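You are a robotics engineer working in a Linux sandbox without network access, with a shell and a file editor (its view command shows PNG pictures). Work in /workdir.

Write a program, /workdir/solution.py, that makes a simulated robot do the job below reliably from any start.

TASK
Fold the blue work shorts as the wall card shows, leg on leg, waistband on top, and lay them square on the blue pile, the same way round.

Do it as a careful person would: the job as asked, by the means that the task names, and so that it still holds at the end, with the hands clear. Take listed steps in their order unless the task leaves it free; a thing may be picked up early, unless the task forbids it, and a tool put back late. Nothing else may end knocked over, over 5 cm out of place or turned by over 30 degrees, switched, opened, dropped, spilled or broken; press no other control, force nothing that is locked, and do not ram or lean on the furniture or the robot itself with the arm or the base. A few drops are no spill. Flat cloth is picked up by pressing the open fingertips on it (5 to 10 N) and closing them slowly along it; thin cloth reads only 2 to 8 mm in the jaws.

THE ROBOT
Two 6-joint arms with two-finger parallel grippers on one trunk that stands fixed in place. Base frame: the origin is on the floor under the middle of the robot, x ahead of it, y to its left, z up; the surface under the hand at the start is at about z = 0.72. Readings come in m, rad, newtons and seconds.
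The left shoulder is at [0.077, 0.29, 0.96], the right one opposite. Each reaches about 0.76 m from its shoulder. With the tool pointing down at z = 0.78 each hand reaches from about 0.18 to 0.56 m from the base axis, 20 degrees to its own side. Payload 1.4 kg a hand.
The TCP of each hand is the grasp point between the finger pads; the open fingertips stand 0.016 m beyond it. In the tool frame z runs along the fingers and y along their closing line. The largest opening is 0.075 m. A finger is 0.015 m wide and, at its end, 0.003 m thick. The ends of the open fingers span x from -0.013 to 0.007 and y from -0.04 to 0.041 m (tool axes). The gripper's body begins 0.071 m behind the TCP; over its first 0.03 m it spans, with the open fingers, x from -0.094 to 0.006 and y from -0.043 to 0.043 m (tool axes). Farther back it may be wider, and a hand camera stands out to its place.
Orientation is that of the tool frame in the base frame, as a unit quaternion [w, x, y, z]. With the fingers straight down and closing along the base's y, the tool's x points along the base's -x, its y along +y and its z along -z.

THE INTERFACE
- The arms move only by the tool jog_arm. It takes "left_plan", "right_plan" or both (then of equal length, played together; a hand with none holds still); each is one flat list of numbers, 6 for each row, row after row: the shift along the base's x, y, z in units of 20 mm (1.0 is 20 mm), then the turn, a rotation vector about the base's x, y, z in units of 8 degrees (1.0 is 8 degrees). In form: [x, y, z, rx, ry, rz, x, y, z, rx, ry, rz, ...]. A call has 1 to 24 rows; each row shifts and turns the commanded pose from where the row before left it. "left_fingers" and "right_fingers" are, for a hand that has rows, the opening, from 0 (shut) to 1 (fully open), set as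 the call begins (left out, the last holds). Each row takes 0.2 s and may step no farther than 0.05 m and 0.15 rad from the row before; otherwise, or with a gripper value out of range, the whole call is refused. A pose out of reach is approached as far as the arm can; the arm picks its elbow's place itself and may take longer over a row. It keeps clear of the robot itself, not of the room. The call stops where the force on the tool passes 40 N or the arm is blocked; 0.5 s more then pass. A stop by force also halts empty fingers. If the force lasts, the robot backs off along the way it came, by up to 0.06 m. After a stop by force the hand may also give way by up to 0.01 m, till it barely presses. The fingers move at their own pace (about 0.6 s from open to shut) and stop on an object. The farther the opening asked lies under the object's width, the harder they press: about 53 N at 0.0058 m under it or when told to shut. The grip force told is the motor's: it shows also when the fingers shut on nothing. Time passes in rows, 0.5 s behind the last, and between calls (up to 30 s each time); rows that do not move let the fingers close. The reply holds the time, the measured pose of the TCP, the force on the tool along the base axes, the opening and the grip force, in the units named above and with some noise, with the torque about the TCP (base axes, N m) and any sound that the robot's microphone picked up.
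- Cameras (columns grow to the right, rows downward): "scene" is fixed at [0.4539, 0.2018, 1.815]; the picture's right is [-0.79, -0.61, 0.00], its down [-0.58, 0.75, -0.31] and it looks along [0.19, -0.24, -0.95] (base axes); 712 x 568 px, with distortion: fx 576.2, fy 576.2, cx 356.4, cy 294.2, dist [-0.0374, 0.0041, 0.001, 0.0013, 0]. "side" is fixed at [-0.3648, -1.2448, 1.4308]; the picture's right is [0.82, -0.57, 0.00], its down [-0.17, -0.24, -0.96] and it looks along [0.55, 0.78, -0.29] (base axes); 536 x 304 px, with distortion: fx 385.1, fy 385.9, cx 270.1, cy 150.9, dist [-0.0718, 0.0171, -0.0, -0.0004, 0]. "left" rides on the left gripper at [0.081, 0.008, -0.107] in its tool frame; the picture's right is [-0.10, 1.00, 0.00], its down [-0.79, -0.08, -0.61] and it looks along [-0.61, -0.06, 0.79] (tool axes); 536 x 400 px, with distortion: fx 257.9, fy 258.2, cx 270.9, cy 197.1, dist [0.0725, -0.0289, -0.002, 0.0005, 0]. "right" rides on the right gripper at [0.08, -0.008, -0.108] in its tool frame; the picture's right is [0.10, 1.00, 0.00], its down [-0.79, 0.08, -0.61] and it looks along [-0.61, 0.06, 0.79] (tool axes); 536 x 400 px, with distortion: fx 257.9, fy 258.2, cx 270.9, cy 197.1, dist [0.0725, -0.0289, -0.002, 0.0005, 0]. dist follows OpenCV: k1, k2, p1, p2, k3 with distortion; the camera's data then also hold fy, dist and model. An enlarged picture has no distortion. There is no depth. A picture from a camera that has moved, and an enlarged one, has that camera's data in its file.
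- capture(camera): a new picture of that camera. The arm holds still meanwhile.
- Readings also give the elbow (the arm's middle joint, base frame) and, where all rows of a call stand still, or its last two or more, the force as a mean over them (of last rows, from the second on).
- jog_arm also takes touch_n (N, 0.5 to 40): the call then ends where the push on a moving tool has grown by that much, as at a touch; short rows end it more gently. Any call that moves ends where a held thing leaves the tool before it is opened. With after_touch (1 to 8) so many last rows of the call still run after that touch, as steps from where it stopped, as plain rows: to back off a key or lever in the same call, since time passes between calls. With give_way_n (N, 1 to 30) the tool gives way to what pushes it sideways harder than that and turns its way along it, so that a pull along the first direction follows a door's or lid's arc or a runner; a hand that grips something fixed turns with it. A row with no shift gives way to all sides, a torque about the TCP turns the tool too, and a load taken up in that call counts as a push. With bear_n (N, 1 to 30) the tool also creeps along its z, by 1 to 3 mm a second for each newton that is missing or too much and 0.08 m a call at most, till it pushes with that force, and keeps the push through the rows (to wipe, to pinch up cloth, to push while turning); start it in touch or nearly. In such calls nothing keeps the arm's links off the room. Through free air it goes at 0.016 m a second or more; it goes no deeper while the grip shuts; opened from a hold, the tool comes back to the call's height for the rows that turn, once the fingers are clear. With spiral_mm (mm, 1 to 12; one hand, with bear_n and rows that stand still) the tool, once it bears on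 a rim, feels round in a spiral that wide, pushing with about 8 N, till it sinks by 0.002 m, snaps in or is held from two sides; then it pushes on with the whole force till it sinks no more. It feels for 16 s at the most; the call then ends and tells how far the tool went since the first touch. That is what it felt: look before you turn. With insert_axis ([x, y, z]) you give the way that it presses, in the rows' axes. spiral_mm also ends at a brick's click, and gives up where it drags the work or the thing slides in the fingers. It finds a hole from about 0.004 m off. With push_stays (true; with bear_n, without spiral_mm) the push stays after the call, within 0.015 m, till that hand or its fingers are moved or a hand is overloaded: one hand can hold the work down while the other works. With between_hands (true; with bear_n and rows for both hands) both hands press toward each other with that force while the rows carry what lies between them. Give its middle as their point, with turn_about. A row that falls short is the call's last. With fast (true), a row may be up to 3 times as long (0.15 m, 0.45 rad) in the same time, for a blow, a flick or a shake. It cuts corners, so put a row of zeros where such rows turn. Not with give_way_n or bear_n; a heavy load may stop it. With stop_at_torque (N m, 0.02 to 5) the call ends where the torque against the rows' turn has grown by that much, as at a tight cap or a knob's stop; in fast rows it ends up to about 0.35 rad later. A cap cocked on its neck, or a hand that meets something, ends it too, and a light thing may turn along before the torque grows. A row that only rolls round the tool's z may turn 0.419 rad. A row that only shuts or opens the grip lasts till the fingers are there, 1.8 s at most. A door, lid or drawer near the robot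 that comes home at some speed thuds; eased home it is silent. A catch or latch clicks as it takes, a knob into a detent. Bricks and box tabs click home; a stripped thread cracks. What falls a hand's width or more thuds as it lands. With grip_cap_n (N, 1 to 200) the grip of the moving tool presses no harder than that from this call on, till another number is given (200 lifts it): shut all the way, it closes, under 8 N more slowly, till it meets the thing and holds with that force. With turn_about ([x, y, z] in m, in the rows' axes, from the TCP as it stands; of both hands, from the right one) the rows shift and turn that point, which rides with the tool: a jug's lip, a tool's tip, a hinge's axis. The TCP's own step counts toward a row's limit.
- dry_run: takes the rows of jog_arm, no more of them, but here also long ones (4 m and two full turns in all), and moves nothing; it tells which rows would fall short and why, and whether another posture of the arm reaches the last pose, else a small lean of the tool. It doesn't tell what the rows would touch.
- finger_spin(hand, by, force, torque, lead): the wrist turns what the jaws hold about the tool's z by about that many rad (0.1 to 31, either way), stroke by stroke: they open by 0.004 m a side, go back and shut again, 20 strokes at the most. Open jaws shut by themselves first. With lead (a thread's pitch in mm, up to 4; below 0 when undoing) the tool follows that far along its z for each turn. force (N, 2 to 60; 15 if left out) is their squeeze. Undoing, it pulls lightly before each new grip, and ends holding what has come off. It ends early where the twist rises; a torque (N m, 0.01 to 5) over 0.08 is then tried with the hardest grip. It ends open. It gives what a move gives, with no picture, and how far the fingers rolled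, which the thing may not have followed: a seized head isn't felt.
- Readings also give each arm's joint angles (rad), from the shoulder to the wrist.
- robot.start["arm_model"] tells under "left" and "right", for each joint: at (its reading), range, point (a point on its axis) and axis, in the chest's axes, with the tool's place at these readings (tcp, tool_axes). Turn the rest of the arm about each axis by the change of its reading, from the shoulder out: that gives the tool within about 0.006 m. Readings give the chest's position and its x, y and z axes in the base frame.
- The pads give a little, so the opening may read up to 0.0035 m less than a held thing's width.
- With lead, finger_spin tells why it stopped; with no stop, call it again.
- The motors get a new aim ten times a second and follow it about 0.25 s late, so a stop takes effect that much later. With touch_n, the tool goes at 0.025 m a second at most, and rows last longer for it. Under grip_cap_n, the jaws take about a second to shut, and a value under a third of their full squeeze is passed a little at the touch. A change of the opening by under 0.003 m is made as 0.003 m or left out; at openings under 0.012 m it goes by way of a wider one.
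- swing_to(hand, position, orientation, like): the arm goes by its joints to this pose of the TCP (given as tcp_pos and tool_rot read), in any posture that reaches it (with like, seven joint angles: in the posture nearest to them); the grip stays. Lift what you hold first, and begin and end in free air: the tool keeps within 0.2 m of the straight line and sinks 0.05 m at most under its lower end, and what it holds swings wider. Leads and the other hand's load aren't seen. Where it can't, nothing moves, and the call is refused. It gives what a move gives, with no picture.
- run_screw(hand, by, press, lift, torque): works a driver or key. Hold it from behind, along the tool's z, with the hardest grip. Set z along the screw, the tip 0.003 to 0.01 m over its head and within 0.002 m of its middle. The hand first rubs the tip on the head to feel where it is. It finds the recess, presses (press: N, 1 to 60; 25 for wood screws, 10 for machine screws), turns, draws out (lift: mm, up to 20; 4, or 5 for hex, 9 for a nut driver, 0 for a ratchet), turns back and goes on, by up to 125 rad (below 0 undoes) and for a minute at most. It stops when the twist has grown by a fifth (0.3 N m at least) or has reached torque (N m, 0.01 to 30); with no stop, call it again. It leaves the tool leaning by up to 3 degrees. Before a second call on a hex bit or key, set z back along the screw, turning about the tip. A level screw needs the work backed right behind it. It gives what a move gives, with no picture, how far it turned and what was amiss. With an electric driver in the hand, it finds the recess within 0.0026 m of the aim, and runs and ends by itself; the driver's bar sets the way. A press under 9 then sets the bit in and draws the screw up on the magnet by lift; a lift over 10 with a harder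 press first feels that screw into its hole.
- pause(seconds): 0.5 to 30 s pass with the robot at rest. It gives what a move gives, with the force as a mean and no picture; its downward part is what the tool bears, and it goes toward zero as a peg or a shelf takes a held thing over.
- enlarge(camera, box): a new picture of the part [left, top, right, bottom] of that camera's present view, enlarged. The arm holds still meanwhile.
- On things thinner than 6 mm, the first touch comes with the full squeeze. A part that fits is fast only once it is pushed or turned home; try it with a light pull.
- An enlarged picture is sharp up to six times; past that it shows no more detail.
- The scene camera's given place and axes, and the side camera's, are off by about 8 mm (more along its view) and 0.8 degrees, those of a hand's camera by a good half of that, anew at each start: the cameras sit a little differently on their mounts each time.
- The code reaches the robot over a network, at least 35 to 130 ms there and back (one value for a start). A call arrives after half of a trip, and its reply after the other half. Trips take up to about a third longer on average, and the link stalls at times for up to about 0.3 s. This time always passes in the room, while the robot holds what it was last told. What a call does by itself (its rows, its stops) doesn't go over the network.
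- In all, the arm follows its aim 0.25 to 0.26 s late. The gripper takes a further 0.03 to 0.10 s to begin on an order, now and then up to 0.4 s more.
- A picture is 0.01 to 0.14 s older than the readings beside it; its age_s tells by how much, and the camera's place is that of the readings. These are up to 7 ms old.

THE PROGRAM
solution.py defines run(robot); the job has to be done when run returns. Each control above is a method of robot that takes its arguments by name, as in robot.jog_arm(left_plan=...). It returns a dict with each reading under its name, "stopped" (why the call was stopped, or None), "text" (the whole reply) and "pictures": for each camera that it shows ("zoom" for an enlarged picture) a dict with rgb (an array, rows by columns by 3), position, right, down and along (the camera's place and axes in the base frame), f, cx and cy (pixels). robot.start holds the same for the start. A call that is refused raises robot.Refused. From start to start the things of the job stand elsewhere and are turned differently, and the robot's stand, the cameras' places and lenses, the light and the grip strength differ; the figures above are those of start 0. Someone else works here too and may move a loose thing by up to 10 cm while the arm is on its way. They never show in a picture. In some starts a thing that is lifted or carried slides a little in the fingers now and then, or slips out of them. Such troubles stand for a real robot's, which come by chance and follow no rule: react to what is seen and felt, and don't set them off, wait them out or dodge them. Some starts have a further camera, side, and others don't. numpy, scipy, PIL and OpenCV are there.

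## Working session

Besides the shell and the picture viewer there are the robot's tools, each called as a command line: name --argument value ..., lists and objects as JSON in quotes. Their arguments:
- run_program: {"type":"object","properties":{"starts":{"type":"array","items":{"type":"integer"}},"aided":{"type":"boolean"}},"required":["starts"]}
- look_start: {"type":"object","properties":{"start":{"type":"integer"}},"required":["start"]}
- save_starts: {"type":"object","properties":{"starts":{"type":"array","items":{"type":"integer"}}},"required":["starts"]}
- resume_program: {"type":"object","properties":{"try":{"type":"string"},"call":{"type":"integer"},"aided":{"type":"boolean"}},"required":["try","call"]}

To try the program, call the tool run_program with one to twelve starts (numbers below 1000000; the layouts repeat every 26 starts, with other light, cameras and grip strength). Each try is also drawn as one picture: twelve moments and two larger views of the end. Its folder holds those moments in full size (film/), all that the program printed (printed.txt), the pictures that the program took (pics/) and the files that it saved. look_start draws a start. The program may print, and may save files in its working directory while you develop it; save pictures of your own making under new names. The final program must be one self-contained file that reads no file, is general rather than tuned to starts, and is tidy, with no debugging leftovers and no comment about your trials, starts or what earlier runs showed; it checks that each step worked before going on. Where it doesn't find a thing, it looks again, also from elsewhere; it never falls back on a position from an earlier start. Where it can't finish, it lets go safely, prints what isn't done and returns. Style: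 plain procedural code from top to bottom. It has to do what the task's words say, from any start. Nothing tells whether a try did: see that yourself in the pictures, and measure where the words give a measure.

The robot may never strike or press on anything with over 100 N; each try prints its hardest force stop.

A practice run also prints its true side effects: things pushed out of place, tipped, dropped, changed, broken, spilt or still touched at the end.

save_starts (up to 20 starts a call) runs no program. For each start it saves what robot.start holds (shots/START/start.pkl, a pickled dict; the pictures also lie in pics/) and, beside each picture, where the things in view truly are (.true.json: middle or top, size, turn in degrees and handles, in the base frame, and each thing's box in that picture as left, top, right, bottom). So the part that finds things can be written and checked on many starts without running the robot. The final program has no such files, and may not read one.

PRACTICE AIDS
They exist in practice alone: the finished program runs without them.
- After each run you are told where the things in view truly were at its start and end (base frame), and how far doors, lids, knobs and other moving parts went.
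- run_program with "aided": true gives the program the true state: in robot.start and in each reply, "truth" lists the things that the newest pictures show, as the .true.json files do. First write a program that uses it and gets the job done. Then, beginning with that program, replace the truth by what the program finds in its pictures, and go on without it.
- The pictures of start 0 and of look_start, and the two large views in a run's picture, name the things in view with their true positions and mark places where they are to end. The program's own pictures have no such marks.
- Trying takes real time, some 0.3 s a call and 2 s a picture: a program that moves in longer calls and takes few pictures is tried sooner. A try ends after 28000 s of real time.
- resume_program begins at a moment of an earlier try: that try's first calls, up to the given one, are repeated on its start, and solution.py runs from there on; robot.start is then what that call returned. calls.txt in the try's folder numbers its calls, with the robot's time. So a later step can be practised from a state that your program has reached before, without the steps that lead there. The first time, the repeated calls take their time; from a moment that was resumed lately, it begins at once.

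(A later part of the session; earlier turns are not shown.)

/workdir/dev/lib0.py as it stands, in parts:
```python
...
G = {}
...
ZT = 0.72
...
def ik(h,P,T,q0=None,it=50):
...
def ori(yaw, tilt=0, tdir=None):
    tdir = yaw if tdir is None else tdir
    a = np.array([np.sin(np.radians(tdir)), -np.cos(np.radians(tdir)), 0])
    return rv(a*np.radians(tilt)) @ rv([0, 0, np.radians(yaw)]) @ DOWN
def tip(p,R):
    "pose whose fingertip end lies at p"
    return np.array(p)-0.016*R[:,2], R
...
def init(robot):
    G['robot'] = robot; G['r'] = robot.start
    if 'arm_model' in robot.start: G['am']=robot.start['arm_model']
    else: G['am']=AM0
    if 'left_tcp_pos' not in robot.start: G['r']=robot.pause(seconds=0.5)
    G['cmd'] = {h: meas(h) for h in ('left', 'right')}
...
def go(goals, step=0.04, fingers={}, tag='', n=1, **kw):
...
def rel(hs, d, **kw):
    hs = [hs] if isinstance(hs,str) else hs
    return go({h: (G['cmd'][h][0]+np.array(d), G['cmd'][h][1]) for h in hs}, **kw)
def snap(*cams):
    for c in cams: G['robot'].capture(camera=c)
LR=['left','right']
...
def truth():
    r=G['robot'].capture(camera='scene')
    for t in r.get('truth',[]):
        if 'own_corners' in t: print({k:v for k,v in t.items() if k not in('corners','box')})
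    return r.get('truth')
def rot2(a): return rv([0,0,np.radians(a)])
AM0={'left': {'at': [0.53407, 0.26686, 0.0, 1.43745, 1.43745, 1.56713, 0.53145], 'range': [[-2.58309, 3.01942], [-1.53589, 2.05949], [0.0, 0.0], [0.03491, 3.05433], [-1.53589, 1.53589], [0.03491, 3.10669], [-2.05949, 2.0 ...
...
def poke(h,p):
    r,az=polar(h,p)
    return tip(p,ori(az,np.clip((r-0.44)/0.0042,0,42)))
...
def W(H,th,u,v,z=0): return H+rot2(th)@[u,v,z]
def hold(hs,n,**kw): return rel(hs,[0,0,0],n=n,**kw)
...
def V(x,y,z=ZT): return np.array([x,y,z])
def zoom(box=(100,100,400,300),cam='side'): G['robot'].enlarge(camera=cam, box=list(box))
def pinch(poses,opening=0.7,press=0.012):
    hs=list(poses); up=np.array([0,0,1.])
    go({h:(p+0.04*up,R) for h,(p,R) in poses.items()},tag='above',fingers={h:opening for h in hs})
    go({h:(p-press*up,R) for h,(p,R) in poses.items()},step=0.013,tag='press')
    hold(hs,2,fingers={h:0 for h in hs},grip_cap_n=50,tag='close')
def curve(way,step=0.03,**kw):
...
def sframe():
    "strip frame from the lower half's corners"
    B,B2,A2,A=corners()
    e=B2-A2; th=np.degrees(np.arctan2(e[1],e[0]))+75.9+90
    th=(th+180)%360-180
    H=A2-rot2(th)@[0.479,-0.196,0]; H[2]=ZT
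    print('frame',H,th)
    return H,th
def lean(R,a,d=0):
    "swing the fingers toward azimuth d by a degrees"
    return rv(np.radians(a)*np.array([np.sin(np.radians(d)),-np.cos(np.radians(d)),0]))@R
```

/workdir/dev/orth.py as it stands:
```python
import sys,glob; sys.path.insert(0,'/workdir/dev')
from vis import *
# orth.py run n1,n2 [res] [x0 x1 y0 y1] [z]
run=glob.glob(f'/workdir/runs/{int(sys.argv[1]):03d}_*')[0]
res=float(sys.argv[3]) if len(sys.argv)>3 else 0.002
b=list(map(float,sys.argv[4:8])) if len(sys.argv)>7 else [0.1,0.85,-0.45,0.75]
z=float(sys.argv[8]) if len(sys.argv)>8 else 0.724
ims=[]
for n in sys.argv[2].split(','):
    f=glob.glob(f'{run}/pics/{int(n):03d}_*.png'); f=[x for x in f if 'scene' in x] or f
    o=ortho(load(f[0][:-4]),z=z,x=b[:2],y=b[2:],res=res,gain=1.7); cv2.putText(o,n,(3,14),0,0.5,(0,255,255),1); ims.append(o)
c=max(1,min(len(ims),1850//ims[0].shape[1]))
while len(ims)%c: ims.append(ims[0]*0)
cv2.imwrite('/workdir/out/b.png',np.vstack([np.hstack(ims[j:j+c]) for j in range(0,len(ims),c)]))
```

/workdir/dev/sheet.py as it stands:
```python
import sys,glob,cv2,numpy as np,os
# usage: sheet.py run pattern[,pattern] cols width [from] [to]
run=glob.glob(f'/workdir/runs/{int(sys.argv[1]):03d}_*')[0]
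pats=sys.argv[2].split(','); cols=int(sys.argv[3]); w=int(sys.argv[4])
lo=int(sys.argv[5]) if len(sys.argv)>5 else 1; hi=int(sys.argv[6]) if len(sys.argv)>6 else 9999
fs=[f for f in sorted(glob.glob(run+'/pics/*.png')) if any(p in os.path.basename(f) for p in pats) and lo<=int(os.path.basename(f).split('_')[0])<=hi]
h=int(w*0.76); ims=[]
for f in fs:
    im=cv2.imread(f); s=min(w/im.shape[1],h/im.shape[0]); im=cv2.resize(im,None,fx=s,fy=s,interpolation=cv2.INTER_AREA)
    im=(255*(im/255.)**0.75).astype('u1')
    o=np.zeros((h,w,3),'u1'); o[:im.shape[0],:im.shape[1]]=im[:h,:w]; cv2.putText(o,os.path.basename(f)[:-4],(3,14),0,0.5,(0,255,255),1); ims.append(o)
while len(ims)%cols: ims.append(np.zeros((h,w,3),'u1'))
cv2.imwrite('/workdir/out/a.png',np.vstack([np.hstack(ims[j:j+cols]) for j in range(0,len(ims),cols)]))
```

View /workdir/out/b.png

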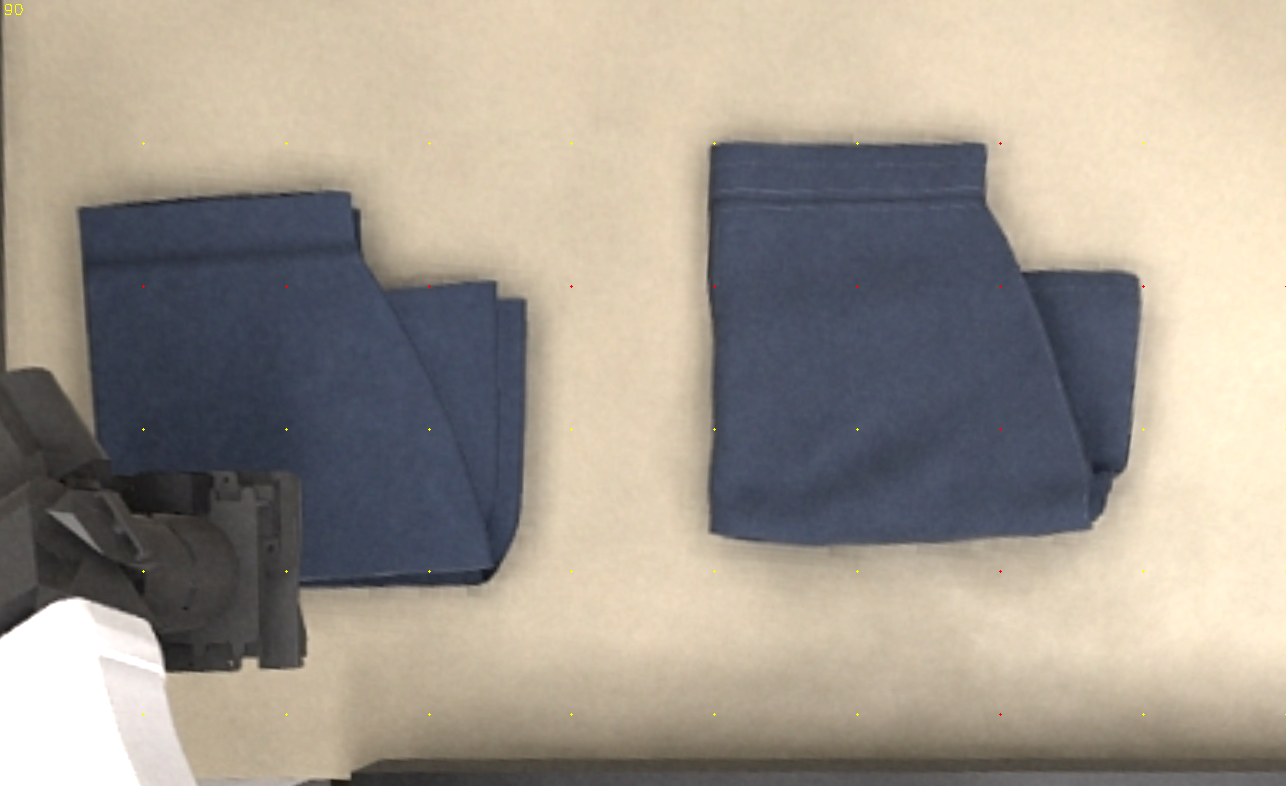

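View /workdir/out/a.png

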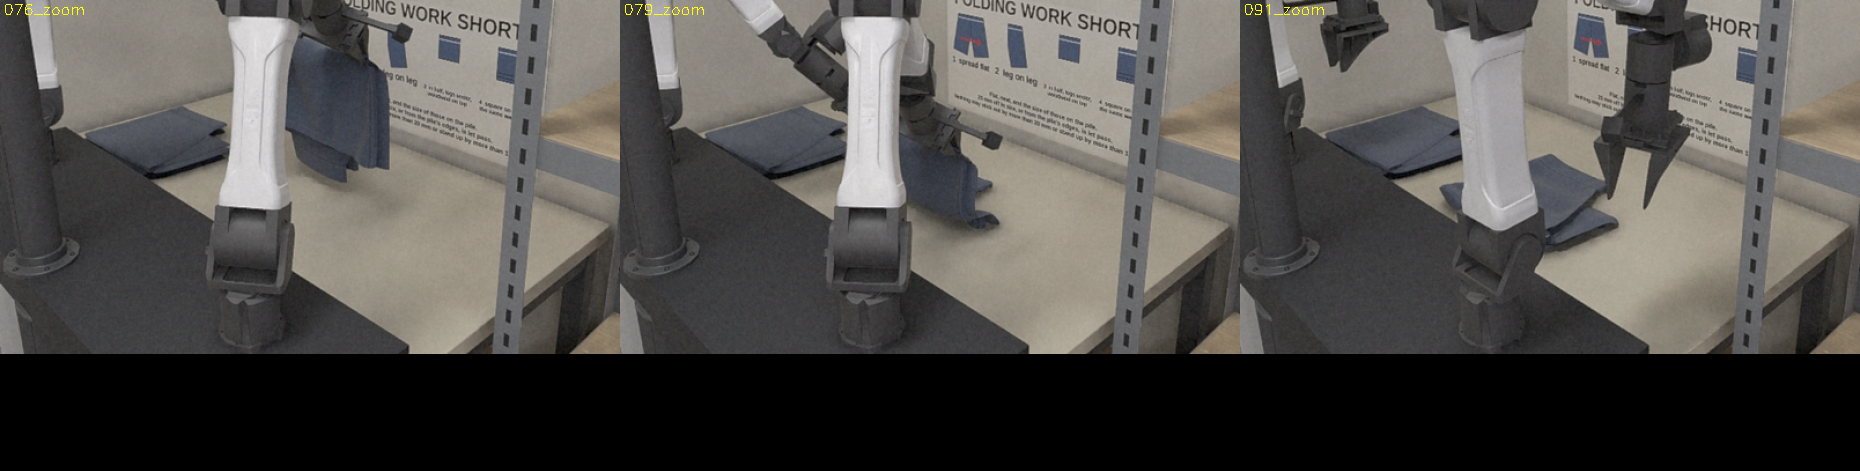

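```bash
cd /workdir; cat > dev/t1.py <<'E'
exec(open('/workdir/dev/lib0.py').read())
G['am']=AM0
def P(M,a,z,l,w=0.105,s=20):
    return {'left':tip(M+rot2(a)@[0,w,z],lean(ori(a+90,-5),l,a)),'right':tip(M+rot2(a)@[0,-w,z],lean(ori(a+90,s),l,a))}
def chk(tag,ps):
    o=[]
    for h,(p,R) in ps.items():
        q,e=ik(h,p,R,it=150); o.append(f'{h[0]} e={e*1000:.0f} q={q}')
    print(tag,*o)
chk('pinch',P(V(0.43,0.10),5,0,0))
chk('pinch',P(V(0.43,0.08),12,0,0))
for z,l in((0.1,5),(0.2,20),(0.2,30)): chk('lift',P(V(0.45,0.08),0,z,l))
for a in (0,-20,-30):
  for s in (0.26,0.30,0.34,0.38):
    for l in (45,60,75):
        chk(f'{a} {s} {l}',P(V(0.33,0.15)+rot2(a)@[s,0,0],a,0.30,l))
for l in (10,25,40): chk('end',P(V(0.33,0.15),-20,0.02,l))
E
python dev/t1.py
```

```text
pinch l e=0 q=[0.101 0.701 1.964 0.46  1.485 1.76 ] r e=0 q=[ 0.624  0.977  1.368  0.612  1.273 -1.006]
pinch l e=0 q=[0.174 0.657 2.052 0.4   1.49  1.955] r e=0 q=[ 0.575  0.999  1.321  0.692  1.246 -1.184]
lift l e=0 q=[0.147 0.511 1.794 0.738 1.497 1.717] r e=0 q=[ 0.597  0.717  1.425  0.728  1.332 -0.957]
lift l e=0 q=[0.167 0.167 1.901 0.715 1.541 1.727] r e=0 q=[ 0.661  0.429  1.538  0.69   1.498 -0.954]
lift l e=0 q=[0.182 0.043 2.116 0.452 1.575 1.728] r e=0 q=[ 0.708  0.327  1.758  0.438  1.617 -0.972]
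0 0.26 45 l e=0 q=[-0.036  0.31   1.554  0.495  1.458  1.545] r e=0 q=[ 0.683  0.826  0.734  0.748  1.726 -1.102]
0 0.26 60 l e=0 q=[-0.039  0.194  1.911 -0.009  1.45   1.551] r e=0 q=[ 0.721  0.628  1.28   0.174  1.855 -1.22 ]
0 0.26 75 l e=0 q=[-0.041  0.202  2.166 -0.534  1.444  1.56 ] r e=0 q=[ 0.747  0.603  1.572 -0.34   1.945 -1.381]
0 0.3 45 l e=0 q=[-0.033  0.472  1.327  0.56   1.46   1.547] r e=11 q=[ 0.636  1.002  0.438  0.85   1.689 -1.138]
0 0.3 60 l e=0 q=[-0.035  0.339  1.724  0.033  1.453  1.553] r e=0 q=[ 0.67   0.772  1.04   0.263  1.811 -1.245]
0 0.3 75 l e=0 q=[-0.037  0.337  1.987 -0.491  1.448  1.561] r e=0 q=[ 0.693  0.717  1.382 -0.269  1.893 -1.396]
0 0.34 45 l e=0 q=[-0.03   0.659  1.035  0.664  1.462  1.549] r e=36 q=[ 0.594  1.229  0.035  1.     1.656 -1.171]
0 0.34 60 l e=0 q=[-0.032  0.49   1.509  0.097  1.456  1.554] r e=0 q=[ 0.625  0.982  0.662  0.427  1.771 -1.268]
0 0.34 75 l e=0 q=[-0.034  0.471  1.791 -0.429  1.451  1.562] r e=0 q=[ 0.646  0.853  1.145 -0.172  1.847 -1.408]
0 0.38 45 l e=0 q=[-0.028  0.945  0.529  0.884  1.464  1.551] r e=61 q=[ 0.557  1.258  0.035  0.945  1.626 -1.2  ]
0 0.38 60 l e=0 q=[-0.03   0.656  1.247  0.193  1.458  1.556] r e=18 q=[ 0.584  1.099  0.479  0.471  1.731 -1.293]
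0 0.38 75 l e=0 q=[-0.031  0.612  1.567 -0.346  1.454  1.563] r e=0 q=[ 0.603  1.035  0.808 -0.019  1.807 -1.419]
-20 0.26 45 l e=0 q=[0.091 0.522 1.245 0.622 1.303 1.382] r e=0 q=[ 0.692  0.507  1.246  0.629  1.983 -0.842]
-20 0.26 60 l e=0 q=[0.074 0.382 1.657 0.084 1.247 1.427] r e=0 q=[ 0.75   0.421  1.571  0.187  2.177 -0.998]
-20 0.26 75 l e=0 q=[ 0.062  0.375  1.929 -0.453  1.207  1.492] r e=0 q=[ 0.789  0.432  1.818 -0.34   2.32  -1.245]
-20 0.3 45 l e=0 q=[0.111 0.715 0.936 0.734 1.317 1.398] r e=0 q=[ 0.619  0.602  1.103  0.656  1.932 -0.899]
-20 0.3 60 l e=0 q=[0.097 0.531 1.441 0.149 1.267 1.44 ] r e=0 q=[ 0.672  0.494  1.471  0.186  2.112 -1.05 ]
-20 0.3 75 l e=0 q=[ 0.087  0.506  1.734 -0.392  1.231  1.5  ] r e=0 q=[ 0.708  0.495  1.728 -0.337  2.243 -1.279]
-20 0.34 45 l e=2 q=[0.129 1.093 0.24  1.041 1.331 1.415] r e=0 q=[ 0.552  0.725  0.903  0.716  1.885 -0.948]
-20 0.34 60 l e=0 q=[0.117 0.697 1.174 0.246 1.284 1.451] r e=0 q=[ 0.601  0.582  1.341  0.206  2.052 -1.094]
-20 0.34 75 l e=0 q=[ 0.109  0.644  1.51  -0.309  1.252  1.506] r e=0 q=[ 0.633  0.57   1.616 -0.316  2.172 -1.307]
-20 0.38 45 l e=33 q=[0.146 1.157 0.185 0.993 1.347 1.442] r e=0 q=[ 0.492  0.92   0.556  0.855  1.841 -0.992]
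-20 0.38 60 l e=0 q=[0.134 0.914 0.794 0.406 1.298 1.46 ] r e=0 q=[ 0.536  0.687  1.175  0.251  1.997 -1.132]
-20 0.38 75 l e=0 q=[ 0.127  0.8    1.242 -0.199  1.269  1.511] r e=0 q=[ 0.565  0.656  1.478 -0.277  2.107 -1.33 ]
-30 0.26 45 l e=0 q=[0.158 0.625 1.079 0.71  1.231 1.299] r e=0 q=[ 0.716  0.399  1.388  0.672  2.115 -0.674]
-30 0.26 60 l e=0 q=[0.135 0.465 1.532 0.15  1.151 1.362] r e=0 q=[ 0.784  0.344  1.654  0.287  2.342 -0.832]
-30 0.26 75 l e=0 q=[ 0.12   0.448  1.817 -0.399  1.095  1.456] r e=0 q=[ 0.828  0.361  1.893 -0.253  2.518 -1.124]
-30 0.3 45 l e=0 q=[0.186 0.854 0.688 0.865 1.25  1.321] r e=0 q=[ 0.629  0.452  1.319  0.651  2.058 -0.75 ]
-30 0.3 60 l e=0 q=[0.166 0.615 1.302 0.223 1.177 1.38 ] r e=0 q=[ 0.693  0.383  1.612  0.238  2.272 -0.911]
-30 0.3 75 l e=0 q=[ 0.153  0.577  1.617 -0.333  1.127  1.467] r e=0 q=[ 0.735  0.397  1.854 -0.298  2.432 -1.183]
-30 0.34 45 l e=19 q=[0.21  1.209 0.035 1.136 1.269 1.35 ] r e=0 q=[ 0.549  0.523  1.22   0.65   2.004 -0.817]
-30 0.34 60 l e=0 q=[0.193 0.795 1.003 0.337 1.2   1.396] r e=0 q=[ 0.608  0.437  1.544  0.211  2.203 -0.975]
-30 0.34 75 l e=0 q=[ 0.182  0.718  1.383 -0.244  1.154  1.476] r e=0 q=[ 0.647  0.446  1.793 -0.319  2.35  -1.229]
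-30 0.38 45 l e=46 q=[0.233 1.184 0.157 0.997 1.289 1.384] r e=0 q=[ 0.475  0.614  1.082  0.673  1.953 -0.876]
-30 0.38 60 l e=0 q=[0.216 1.1   0.436 0.592 1.22  1.409] r e=0 q=[ 0.529  0.506  1.45   0.205  2.138 -1.03 ]
-30 0.38 75 l e=0 q=[ 0.206  0.885  1.088 -0.119  1.178  1.483] r e=0 q=[ 0.565  0.506  1.709 -0.32   2.273 -1.266]
end l e=0 q=[-0.051  0.481  2.282  0.251  1.423  1.172] r e=0 q=[ 1.05   0.674  1.897  0.195  1.673 -0.222]
end l e=0 q=[-0.119  0.424  2.537 -0.176  1.3    1.133] r e=0 q=[ 1.168  0.698  1.938  0.103  1.959 -0.212]
end l e=0 q=[-0.198  0.525  2.736 -0.701  1.151  1.12 ] r e=0 q=[ 1.273  0.773  1.942  0.019  2.241 -0.22 ]
```

```bash
cd /workdir; cat > dev/e12.py <<'E'
def run(robot):
    init(robot)
    H,th=V(0.351,-0.218),98.5
    M0=W(H,th,0.2,-0.14); M1=V(0.43,0.09); T=-3
    def at(s,z):
        M=M0+(M1-M0)*s; a=th+(T-th)*s
        return {'left':poke('left',M+rot2(a)@[0.17,0.05,z]),'right':poke('right',M+rot2(a)@[-0.13,-0.04,z])}
    go(at(0,0.05),tag='above',fingers={'left':0,'right':0})
    go(at(0,-0.006),tag='press',step=0.014)
    curve([at(s,-0.006) for s in np.linspace(0,1,13)[1:]],tag='turn')
    rel(LR,[0,0,0.06])
    go({'left':tip(V(0.36,0.36,0.85),ori(80)),'right':tip(V(0.33,-0.22,0.85),ori(70))},tag='aside',fingers={'left':1,'right':1})
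    H,th=sframe()
    def P(M,a,z,l,w=0.105,s=20):
        return {'left':tip(M+rot2(a)@[0,w,z],lean(ori(a+90,-5),l,a)),'right':tip(M+rot2(a)@[0,-w,z],lean(ori(a+90,s),l,a))}
    M=W(H,th,0.203,-0.137)
    go(P(M,th,0.09,0),tag='over')
    pinch(P(M,th,0,0),opening=1,press=0.010)
    E=V(0.33,0.15); a=-20
    Q=lambda s,z,l: P(E+rot2(a)@[s,0,0],a,z,l)
    curve([P(M+[0.01,0,0],th,0.10,8),P(V(0.48,0.08),-5,0.21,30),Q(0.24,0.32,52),Q(0.32,0.32,60)],tag='lift')
    snap('scene','left','right'); zoom()
    curve([Q(0.33,0.29,60),Q(0.26,0.255,55),Q(0.235,0.21,50),Q(0.15,0.16,40)],tag='lay')
    snap('scene'); zoom()
    curve([Q(0.07,0.09,35),Q(0,0.03,30)],tag='lay')
    snap('scene','left','right')
    hold('right',1,fingers={'right':0.6},tag='open')
    curve([{'right':Q(-0.03,0.05,20)['right']},{'right':Q(-0.03,0.13,5)['right']},{'right':tip(V(0.28,-0.30,0.93),ori(20))}],tag='away')
    truth(); zoom()
    L=lambda x,y,z,a,l: {'left':tip(V(x,y,ZT+z),lean(ori(a+90,-5),l,a))}
    curve([L(0.43,0.28,0.075,-25,25),L(0.47,0.38,0.075,-30,25)],tag='drag')
    truth(); snap('left'); zoom()
    curve([L(0.46,0.47,0.065,-25,25),L(0.39,0.56,0.06,-10,22)],tag='drag')
    truth(); snap('left'); zoom()
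    curve([L(0.275,0.612,0.055,4,15)],tag='drag')
    hold('left',1,fingers={'left':0.6},tag='open')
    curve([L(0.26,0.612,0.13,4,0)],tag='away')
    go({'left':tip(V(0.30,0.2,0.95),ori(20))},tag='aside')
    truth(); zoom()
E
cat dev/lib0.py dev/e12.py > solution.py
```

```text
(no output)
```

resume_program --try "012_start8" --call 41 --aided true

```text
start 8: the program ran to its end; ended at 100 s after 40 calls; force stops 0; side effects: none; picture: runs/016_start8/film.png
truly, at the start (base frame, m): blue work shorts middle [0.447, -0.024, 0.723], its own corners (two of the hem, then the upper outer ends) [[0.211, 0.294, 0.726], [0.208, -0.34, 0.726], [0.688, -0.223, 0.727], [0.689, 0.169, 0.731]], the middle of its top edge [0.689, -0.025, 0.722], 100% lying open
truly, at the end (base frame, m): blue work shorts middle [0.388, 0.482, 0.76], its own corners (two of the hem, then the upper outer ends) [[0.445, 0.324, 0.724], [0.458, 0.306, 0.735], [0.543, 0.421, 0.756], [0.526, 0.413, 0.764]], the middle of its top edge [0.543, 0.605, 0.771], 31% lying open; folded blue work shorts middle [0.419, 0.497, 0.744], turned -86.0 degrees; folded blue work shorts middle [0.4, 0.496, 0.728], turned -89.0 degrees; parts bin middle [0.57, -0.57, 1.093], turned -90.0 degrees
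truly, parts that move: door lever turns from 0 (shut) to 40 (open) degrees: -0 at the start, -0 to -0 on the way, -0 at the end
torque: [-0.1, 0.05, 0.02]\nleft_width: 0.0448\nleft_grasp_force: 0.0\nleft_joint angles: [-1.091, 0.691, 0.0, 1.548, 1.126, 1.471, 0.536]\nleft_elbow: [0.1469, 0.4673, 1.1629]\nright_tcp_pos: [0.2793, -0.2976, 0.9457]\nright_tool_rot: [0.003, -0.174, 0.985, 0.006]\nright_wrist_force: [-0.2, -0.3, 0.6]\nright_wrist_torque: [0.01, 0.02, -0.02]\nright_width: 0.0448\nright_grasp_force: 0.1\nright_joint angles: [0.059, -0.035, 0.0, 1.995, 1.176, 1.557, -0.291]\nright_elbow: [0.0711, -0.299, 1.224]\nleft joints allow a turn about the tool's z of: [2.618, -1.571]\nthe left forearm leant on something, up to 20 N\nchest position: [-0.0, -0.0, 0.9601]\nchest axes: [[1.0, 0.0, 0.0], [0.0, 1.0, 0.0], [0.0, 0.0, 1.0]]\nstops so far: 1\nstopped in row 3 (left hand): the arm was blocked; the commanded pose is now the measured one", 't': 96.9, 'left_tcp_pos': [0.2459, 0.5732, 0.8356], 'left_tool_rot': [0.094, 0.725, -0.678, 0.079], 'left_wrist_force': [1.5, 1.2, 0.7], 'left_wrist_torque': [-0.1, 0.05, 0.02], 'left_width': 0.0448, 'left_grasp_force': 0.0, 'left_joint angles': [-1.091, 0.691, 0.0, 1.548, 1.126, 1.471, 0.536], 'left_elbow': [0.1469, 0.4673, 1.1629], 'right_tcp_pos': [0.2793, -0.2976, 0.9457], 'right_tool_rot': [0.003, -0.174, 0.985, 0.006], 'right_wrist_force': [-0.2, -0.3, 0.6], 'right_wrist_torque': [0.01, 0.02, -0.02], 'right_width': 0.0448, 'right_grasp_force': 0.1, 'right_joint angles': [0.059, -0.035, 0.0, 1.995, 1.176, 1.557, -0.291], 'right_elbow': [0.0711, -0.299, 1.224], "left joints allow a turn about the tool's z of": [2.618, -1.571], 'the left forearm leant on something, up to 20 N': '', 'chest position': [-0.0, -0.0, 0.9601], 'chest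 axes': [[1.0, 0.0, 0.0], [0.0, 1.0, 0.0], [0.0, 0.0, 1.0]], 'stops so far': 1, 'stopped in row 3 (left hand)': 'the arm was blocked; the commanded pose is now the measured one'}
   >> ['the left forearm leant on something, up to 20 N', 'stops so far: 1', 'stopped in row 3 (left hand): the arm was blocked; the commanded pose is now the measured one', 'STOP stopped in row 3 (left hand): the arm was blocked; the commanded pose is now the measured one', 'short']
aside    t=99.5 l p=[0.3   0.206 0.963] e=[ 0.  6. -3.] r=[-1. -1.  0.] F=[-3.0, 0.9, -1.8] w=0.0448
   >> ['stops so far: 1']
{'name': 'blue work shorts', 'centre': [0.388, 0.482, 0.76], 'top_z': 0.777, 'own_corners': [[0.445, 0.324, 0.724], [0.458, 0.306, 0.735], [0.543, 0.421, 0.756], [0.526, 0.413, 0.764]], 'lies_open': 0.31, 'neck': [0.543, 0.605, 0.771]}
```

```bash
cd /workdir; cut -c1-250 runs/016_start8/printed.txt; python dev/sheet.py 16 left,right,zoom,scene 5 370 60 120; cat runs/016_start8/calls.txt | tail -41 | tr '\n' ';'
```

```text
above    t=56.5 l p=[0.383 0.162 0.79 ] e=[-2.  1.  4.] r=[ 0. -0.  0.] F=[-3.6, 2.4, 0.4] w=0.0
above    t=56.5 r p=[ 0.514 -0.122  0.788] e=[-1.  1.  3.] r=[ 1.  0. -0.] F=[-6.4, -3.5, 0.0] w=0.0
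press    t=58.1 l p=[0.386 0.161 0.739] e=[ 1. -1.  9.] r=[-0. -1.  0.] F=[-1.3, -0.2, 6.1] w=0.0
press    t=58.1 r p=[ 0.516 -0.12   0.74 ] e=[ 1.  3. 11.] r=[ 1. -0. -0.] F=[-0.1, 0.3, 3.9] w=0.0
turn     t=61.1 l p=[0.596 0.138 0.739] e=[ 2.  5. 12.] r=[ 1. -0.  1.] F=[-7.0, 3.3, 4.4] w=0.0
turn     t=61.1 r p=[0.305 0.051 0.743] e=[ 7. -6. 13.] r=[-1. -1. -0.] F=[-2.5, -7.3, 5.1] w=0.0
         t=62.1 l p=[0.593 0.137 0.784] e=[-2.  3. -4.] r=[1. 1. 0.] F=[-7.6, 2.8, 0.6] w=0.0
         t=62.1 r p=[0.298 0.056 0.787] e=[-0. -1. -3.] r=[-0.  0.  0.] F=[0.3, -0.1, 0.1] w=0.0
aside    t=65.3 l p=[0.36  0.36  0.865] e=[ 0.  0. -1.] r=[ 0.  0. -0.] F=[-1.3, -0.3, 0.1] w=0.0749
aside    t=65.3 r p=[ 0.33  -0.216  0.865] e=[ 0.  4. -1.] r=[ 0.  0. -0.] F=[1.5, 0.6, -1.0] w=0.0749
{'name': 'blue work shorts', 'centre': [0.469, 0.086, 0.726], 'top_z': 0.747, 'own_corners': [[0.255, -0.098, 0.733], [0.264, -0.125, 0.722], [0.716, 0.064, 0.724], [0.707, 0.062, 0.737]], 'lies_open': 0.5, 'neck': [0.682, 0.252, 0.732]}
frame [0.213 0.186 0.72 ] 8.591833231137144
over     t=67.2 l p=[0.416 0.187 0.827] e=[-2.  1.  1.] r=[1. 0. 0.] F=[-4.7, -0.3, 1.1] w=0.0749
over     t=67.2 r p=[ 0.45  -0.028  0.825] e=[-1. -0.  0.] r=[-0.  1. -0.] F=[-6.5, -3.2, -0.4] w=0.0749
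above    t=68.2 l p=[0.419 0.186 0.78 ] e=[ 1. -0.  4.] r=[ 0. -0. -0.] F=[0.3, -0.3, 1.6] w=0.0749
above    t=68.2 r p=[ 0.451 -0.027  0.778] e=[0. 2. 3.] r=[-0.  1. -0.] F=[1.4, 0.7, 0.6] w=0.0749
press    t=69.5 l p=[0.421 0.185 0.739] e=[ 3. -2. 13.] r=[-0. -0. -0.] F=[-4.4, 2.2, 8.6] w=0.0749
press    t=69.5 r p=[ 0.453 -0.024  0.741] e=[ 2.  4. 16.] r=[ 0.  0. -0.] F=[-0.3, -1.1, 6.0] w=0.0749
close    t=72.5 l p=[0.426 0.181 0.739] e=[ 7. -5. 13.] r=[-1. -2.  0.] F=[-1.3, 0.4, 5.6] w=0.0064
close    t=72.5 r p=[ 0.459 -0.019  0.741] e=[ 8.  9. 16.] r=[ 1. -1. -0.] F=[0.7, 0.1, 5.7] w=0.0099
lift     t=77.1 l p=[0.647 0.146 1.032] e=[ -7.   0. -16.] r=[1. 3. 0.] F=[4.4, 0.1, -0.5] w=0.0058
lift     t=77.1 r p=[ 0.576 -0.056  1.039] e=[-5.  3. -8.] r=[-0.  2.  1.] F=[0.9, 1.9, 1.0] w=0.008
lay      t=80.2 l p=[0.496 0.199 0.888] e=[-2. -3. -4.] r=[0. 1. 0.] F=[3.6, -1.2, -0.1] w=0.0058
lay      t=80.2 r p=[0.424 0.002 0.89 ] e=[ 0.  3. -2.] r=[0. 1. 0.] F=[3.7, 4.3, -2.0] w=0.008
lay      t=82.6 l p=[0.362 0.251 0.768] e=[ 3. -2.  4.] r=[-0. -1.  0.] F=[3.3, -1.0, -2.4] w=0.0058
lay      t=82.6 r p=[0.287 0.053 0.767] e=[2. 4. 4.] r=[ 1. -0.  0.] F=[0.4, -2.8, 1.4] w=0.008
open     t=83.8 r p=[0.286 0.052 0.765] e=[1. 4. 2.] r=[1. 0. 0.] F=[-0.7, -1.5, 0.9] w=0.0448
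away     t=88.0 r p=[ 0.279 -0.297  0.946] e=[-1.  3. -0.] r=[ 1. -0.  0.] F=[-2.2, 0.0, -1.1] w=0.0448
{'name': 'blue work shorts', 'centre': [0.422, 0.117, 0.732], 'top_z': 0.776, 'own_corners': [[0.426, -0.045, 0.721], [0.43, -0.077, 0.722], [0.553, 0.011, 0.724], [0.535, 0.007, 0.735]], 'lies_open': 0.31, 'neck': [0.607, 0.186, 0.739]}
drag     t=90.2 l p=[0.462 0.38  0.809] e=[-3. -5. -0.] r=[-1.  0.  1.] F=[-3.0, -2.8, -0.1] w=0.0058
{'name': 'blue work shorts', 'centre': [0.455, 0.252, 0.738], 'top_z': 0.817, 'own_corners': [[0.383, 0.109, 0.721], [0.371, 0.079, 0.722], [0.522, 0.102, 0.724], [0.505, 0.106, 0.734]], 'lies_open': 0.29, 'neck': [0.651, 0.232, 0.739]}
drag     t=92.6 l p=[0.388 0.55  0.795] e=[  3. -12.  -0.] r=[-2. -1. -1.] F=[3.8, 1.6, -1.3] w=0.0058
{'name': 'blue work shorts', 'centre': [0.448, 0.415, 0.755], 'top_z': 0.801, 'own_corners': [[0.448, 0.239, 0.721], [0.462, 0.227, 0.736], [0.568, 0.317, 0.722], [0.553, 0.313, 0.73]], 'lies_open': 0.29, 'neck': [0.625, 0.491, 0.733]}
drag     t=94.4 l p=[0.29  0.595 0.791] e=[ 19. -18.   1.] r=[-2. -2. -3.] F=[3.3, -7.0, -1.3] w=0.0058
   >> ['the left forearm leant on something, up to 9 N']
open     t=95.5 l p=[0.284 0.597 0.79 ] e=[ 13. -17.  -1.] r=[-1.  0. -2.] F=[3.6, 2.8, -2.1] w=0.0448
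   >> ['the left forearm leant on something, up to 11 N']
away     t=96.9 l p=[0.246 0.573 0.836] e=[-14. -40. -30.] r=[-9.  1. -0.] F=[1.5, 1.2, 0.7] w=0.0448
FULL {'stopped': 'stopped in row 3 (left hand): the arm was blocked; the commanded pose is now the measured one', 'text': "t: 96.9\nleft_tcp_pos: [0.2459, 0.5732, 0.8356]\nleft_tool_rot: [0.094, 0.725, -0.678, 0.079]\nleft_wrist_force: [1.5, 1.2, 0.7
   >> ['the left forearm leant on something, up to 20 N', 'stops so far: 1', 'stopped in row 3 (left hand): the arm was blocked; the commanded pose is now the measured one', 'STOP stopped in row 3 (left hand): the arm was blocked; the commanded pose 
aside    t=99.5 l p=[0.3   0.206 0.963] e=[ 0.  6. -3.] r=[-1. -1.  0.] F=[-3.0, 0.9, -1.8] w=0.0448
   >> ['stops so far: 1']
{'name': 'blue work shorts', 'centre': [0.388, 0.482, 0.76], 'top_z': 0.777, 'own_corners': [[0.445, 0.324, 0.724], [0.458, 0.306, 0.735], [0.543, 0.421, 0.756], [0.526, 0.413, 0.764]], 'lies_open': 0.31, 'neck': [0.543, 0.605, 0.771]}
41 53.7 s capture;42 56.5 s jog_arm;43 58.1 s jog_arm;44 61.1 s jog_arm;45 62.1 s jog_arm;46 65.3 s jog_arm;47 65.4 s capture;48 67.2 s jog_arm;49 68.2 s jog_arm;50 69.5 s jog_arm;51 72.5 s jog_arm;52 77.1 s jog_arm;53 77.2 s capture;54 77.2 s capture;55 77.3 s capture;56 77.4 s enlarge;57 80.2 s jog_arm;58 80.3 s capture;59 80.3 s enlarge;60 82.6 s jog_arm;61 82.7 s capture;62 82.8 s capture;63 82.9 s capture;64 83.8 s jog_arm;65 88.0 s jog_arm;66 88.1 s capture;67 88.2 s enlarge;68 90.2 s jog_arm;69 90.2 s capture;70 90.3 s capture;71 90.4 s enlarge;72 92.6 s jog_arm;73 92.7 s capture;74 92.7 s capture;75 92.8 s enlarge;76 94.4 s jog_arm;77 95.5 s jog_arm;78 96.9 s jog_arm;79 99.5 s jog_arm;80 99.5 s capture;81 99.6 s enlarge;
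```

View /workdir/out/a.png

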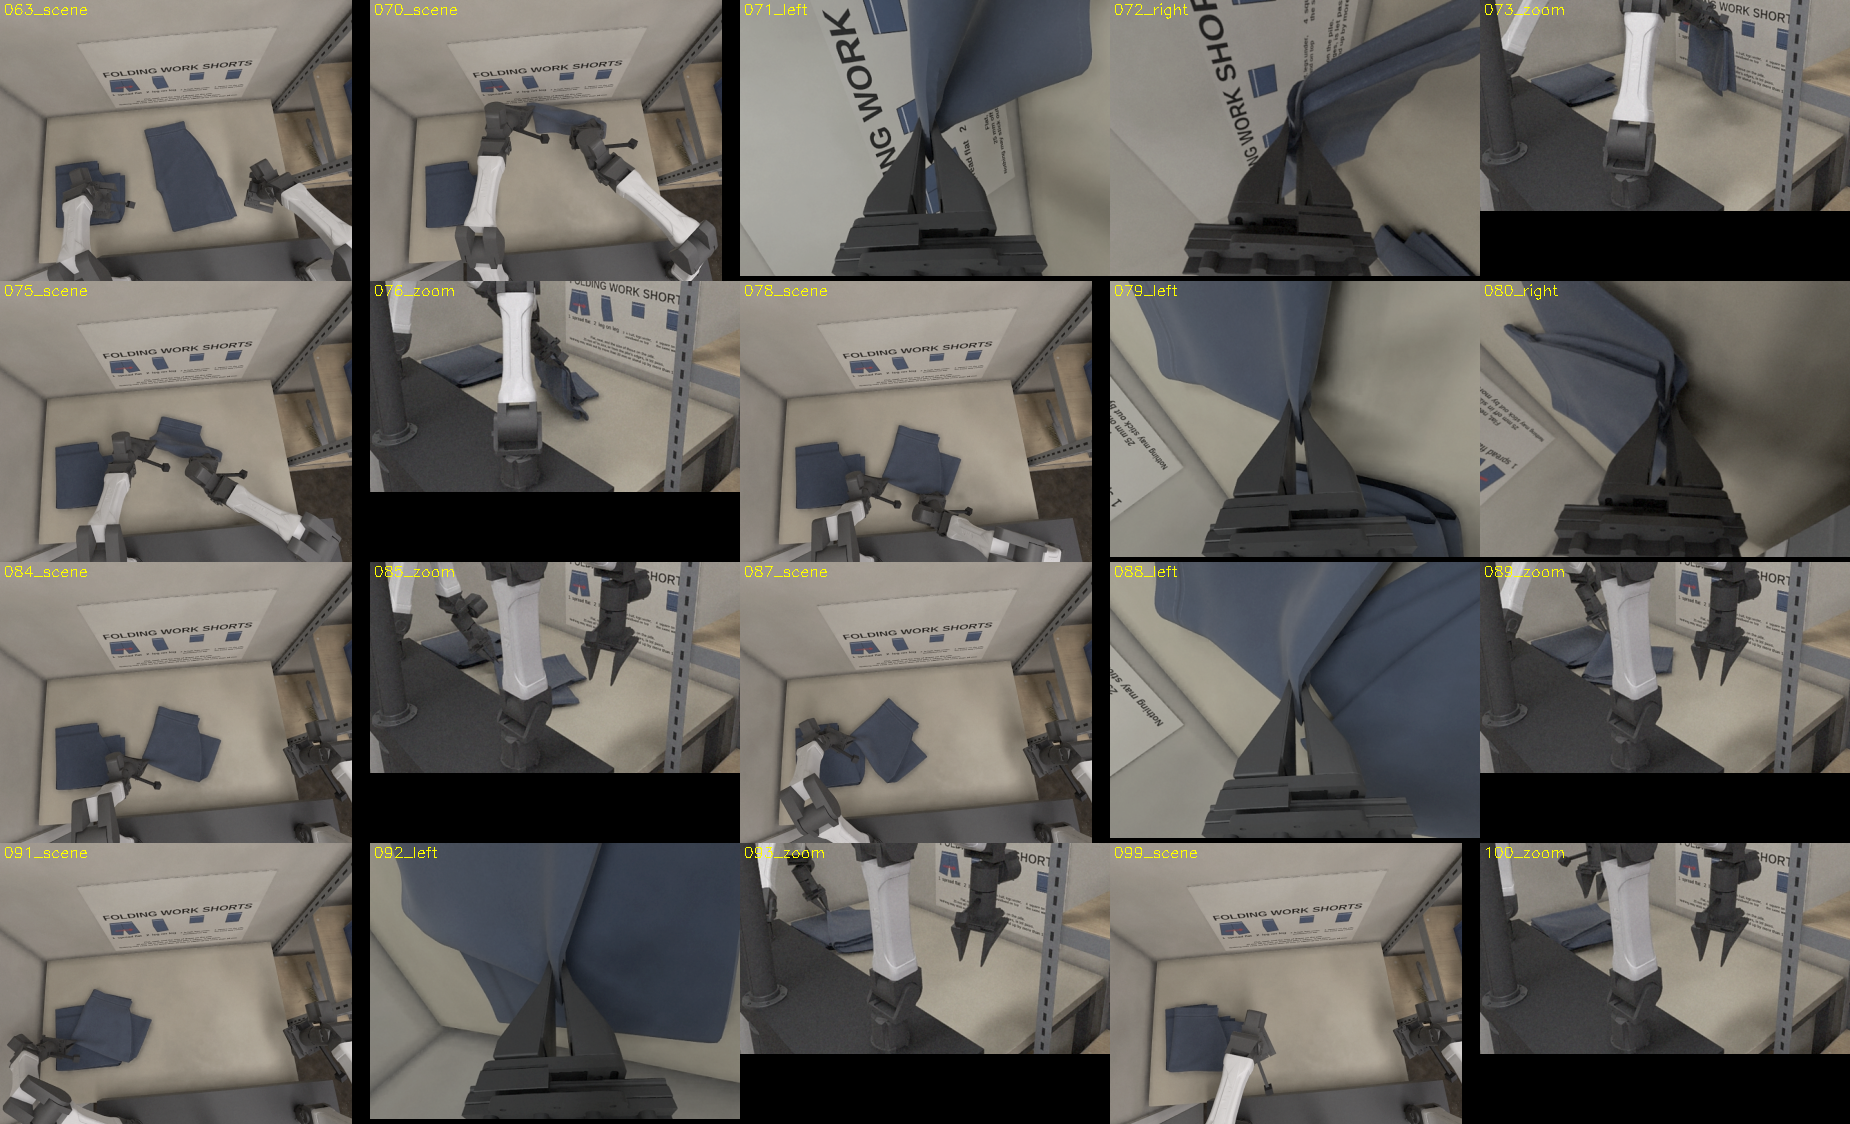

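```bash
cd /workdir; python dev/orth.py 16 84,87,91,99 0.001 0.1 0.8 -0.15 0.75 0.75; python - <<'E'
import cv2
im=cv2.imread('/workdir/runs/016_start8/pics/099_scene.png'); s=cv2.imread('/workdir/shots/8/pics/000_side.png') if False else None
import glob
print(glob.glob('/workdir/shots/8/pics/*.png'))
E
```

```text
['/workdir/shots/8/pics/000_scene.png', '/workdir/shots/8/pics/000_left.png', '/workdir/shots/8/pics/000_right.png', '/workdir/shots/8/pics/000_side.png']
```

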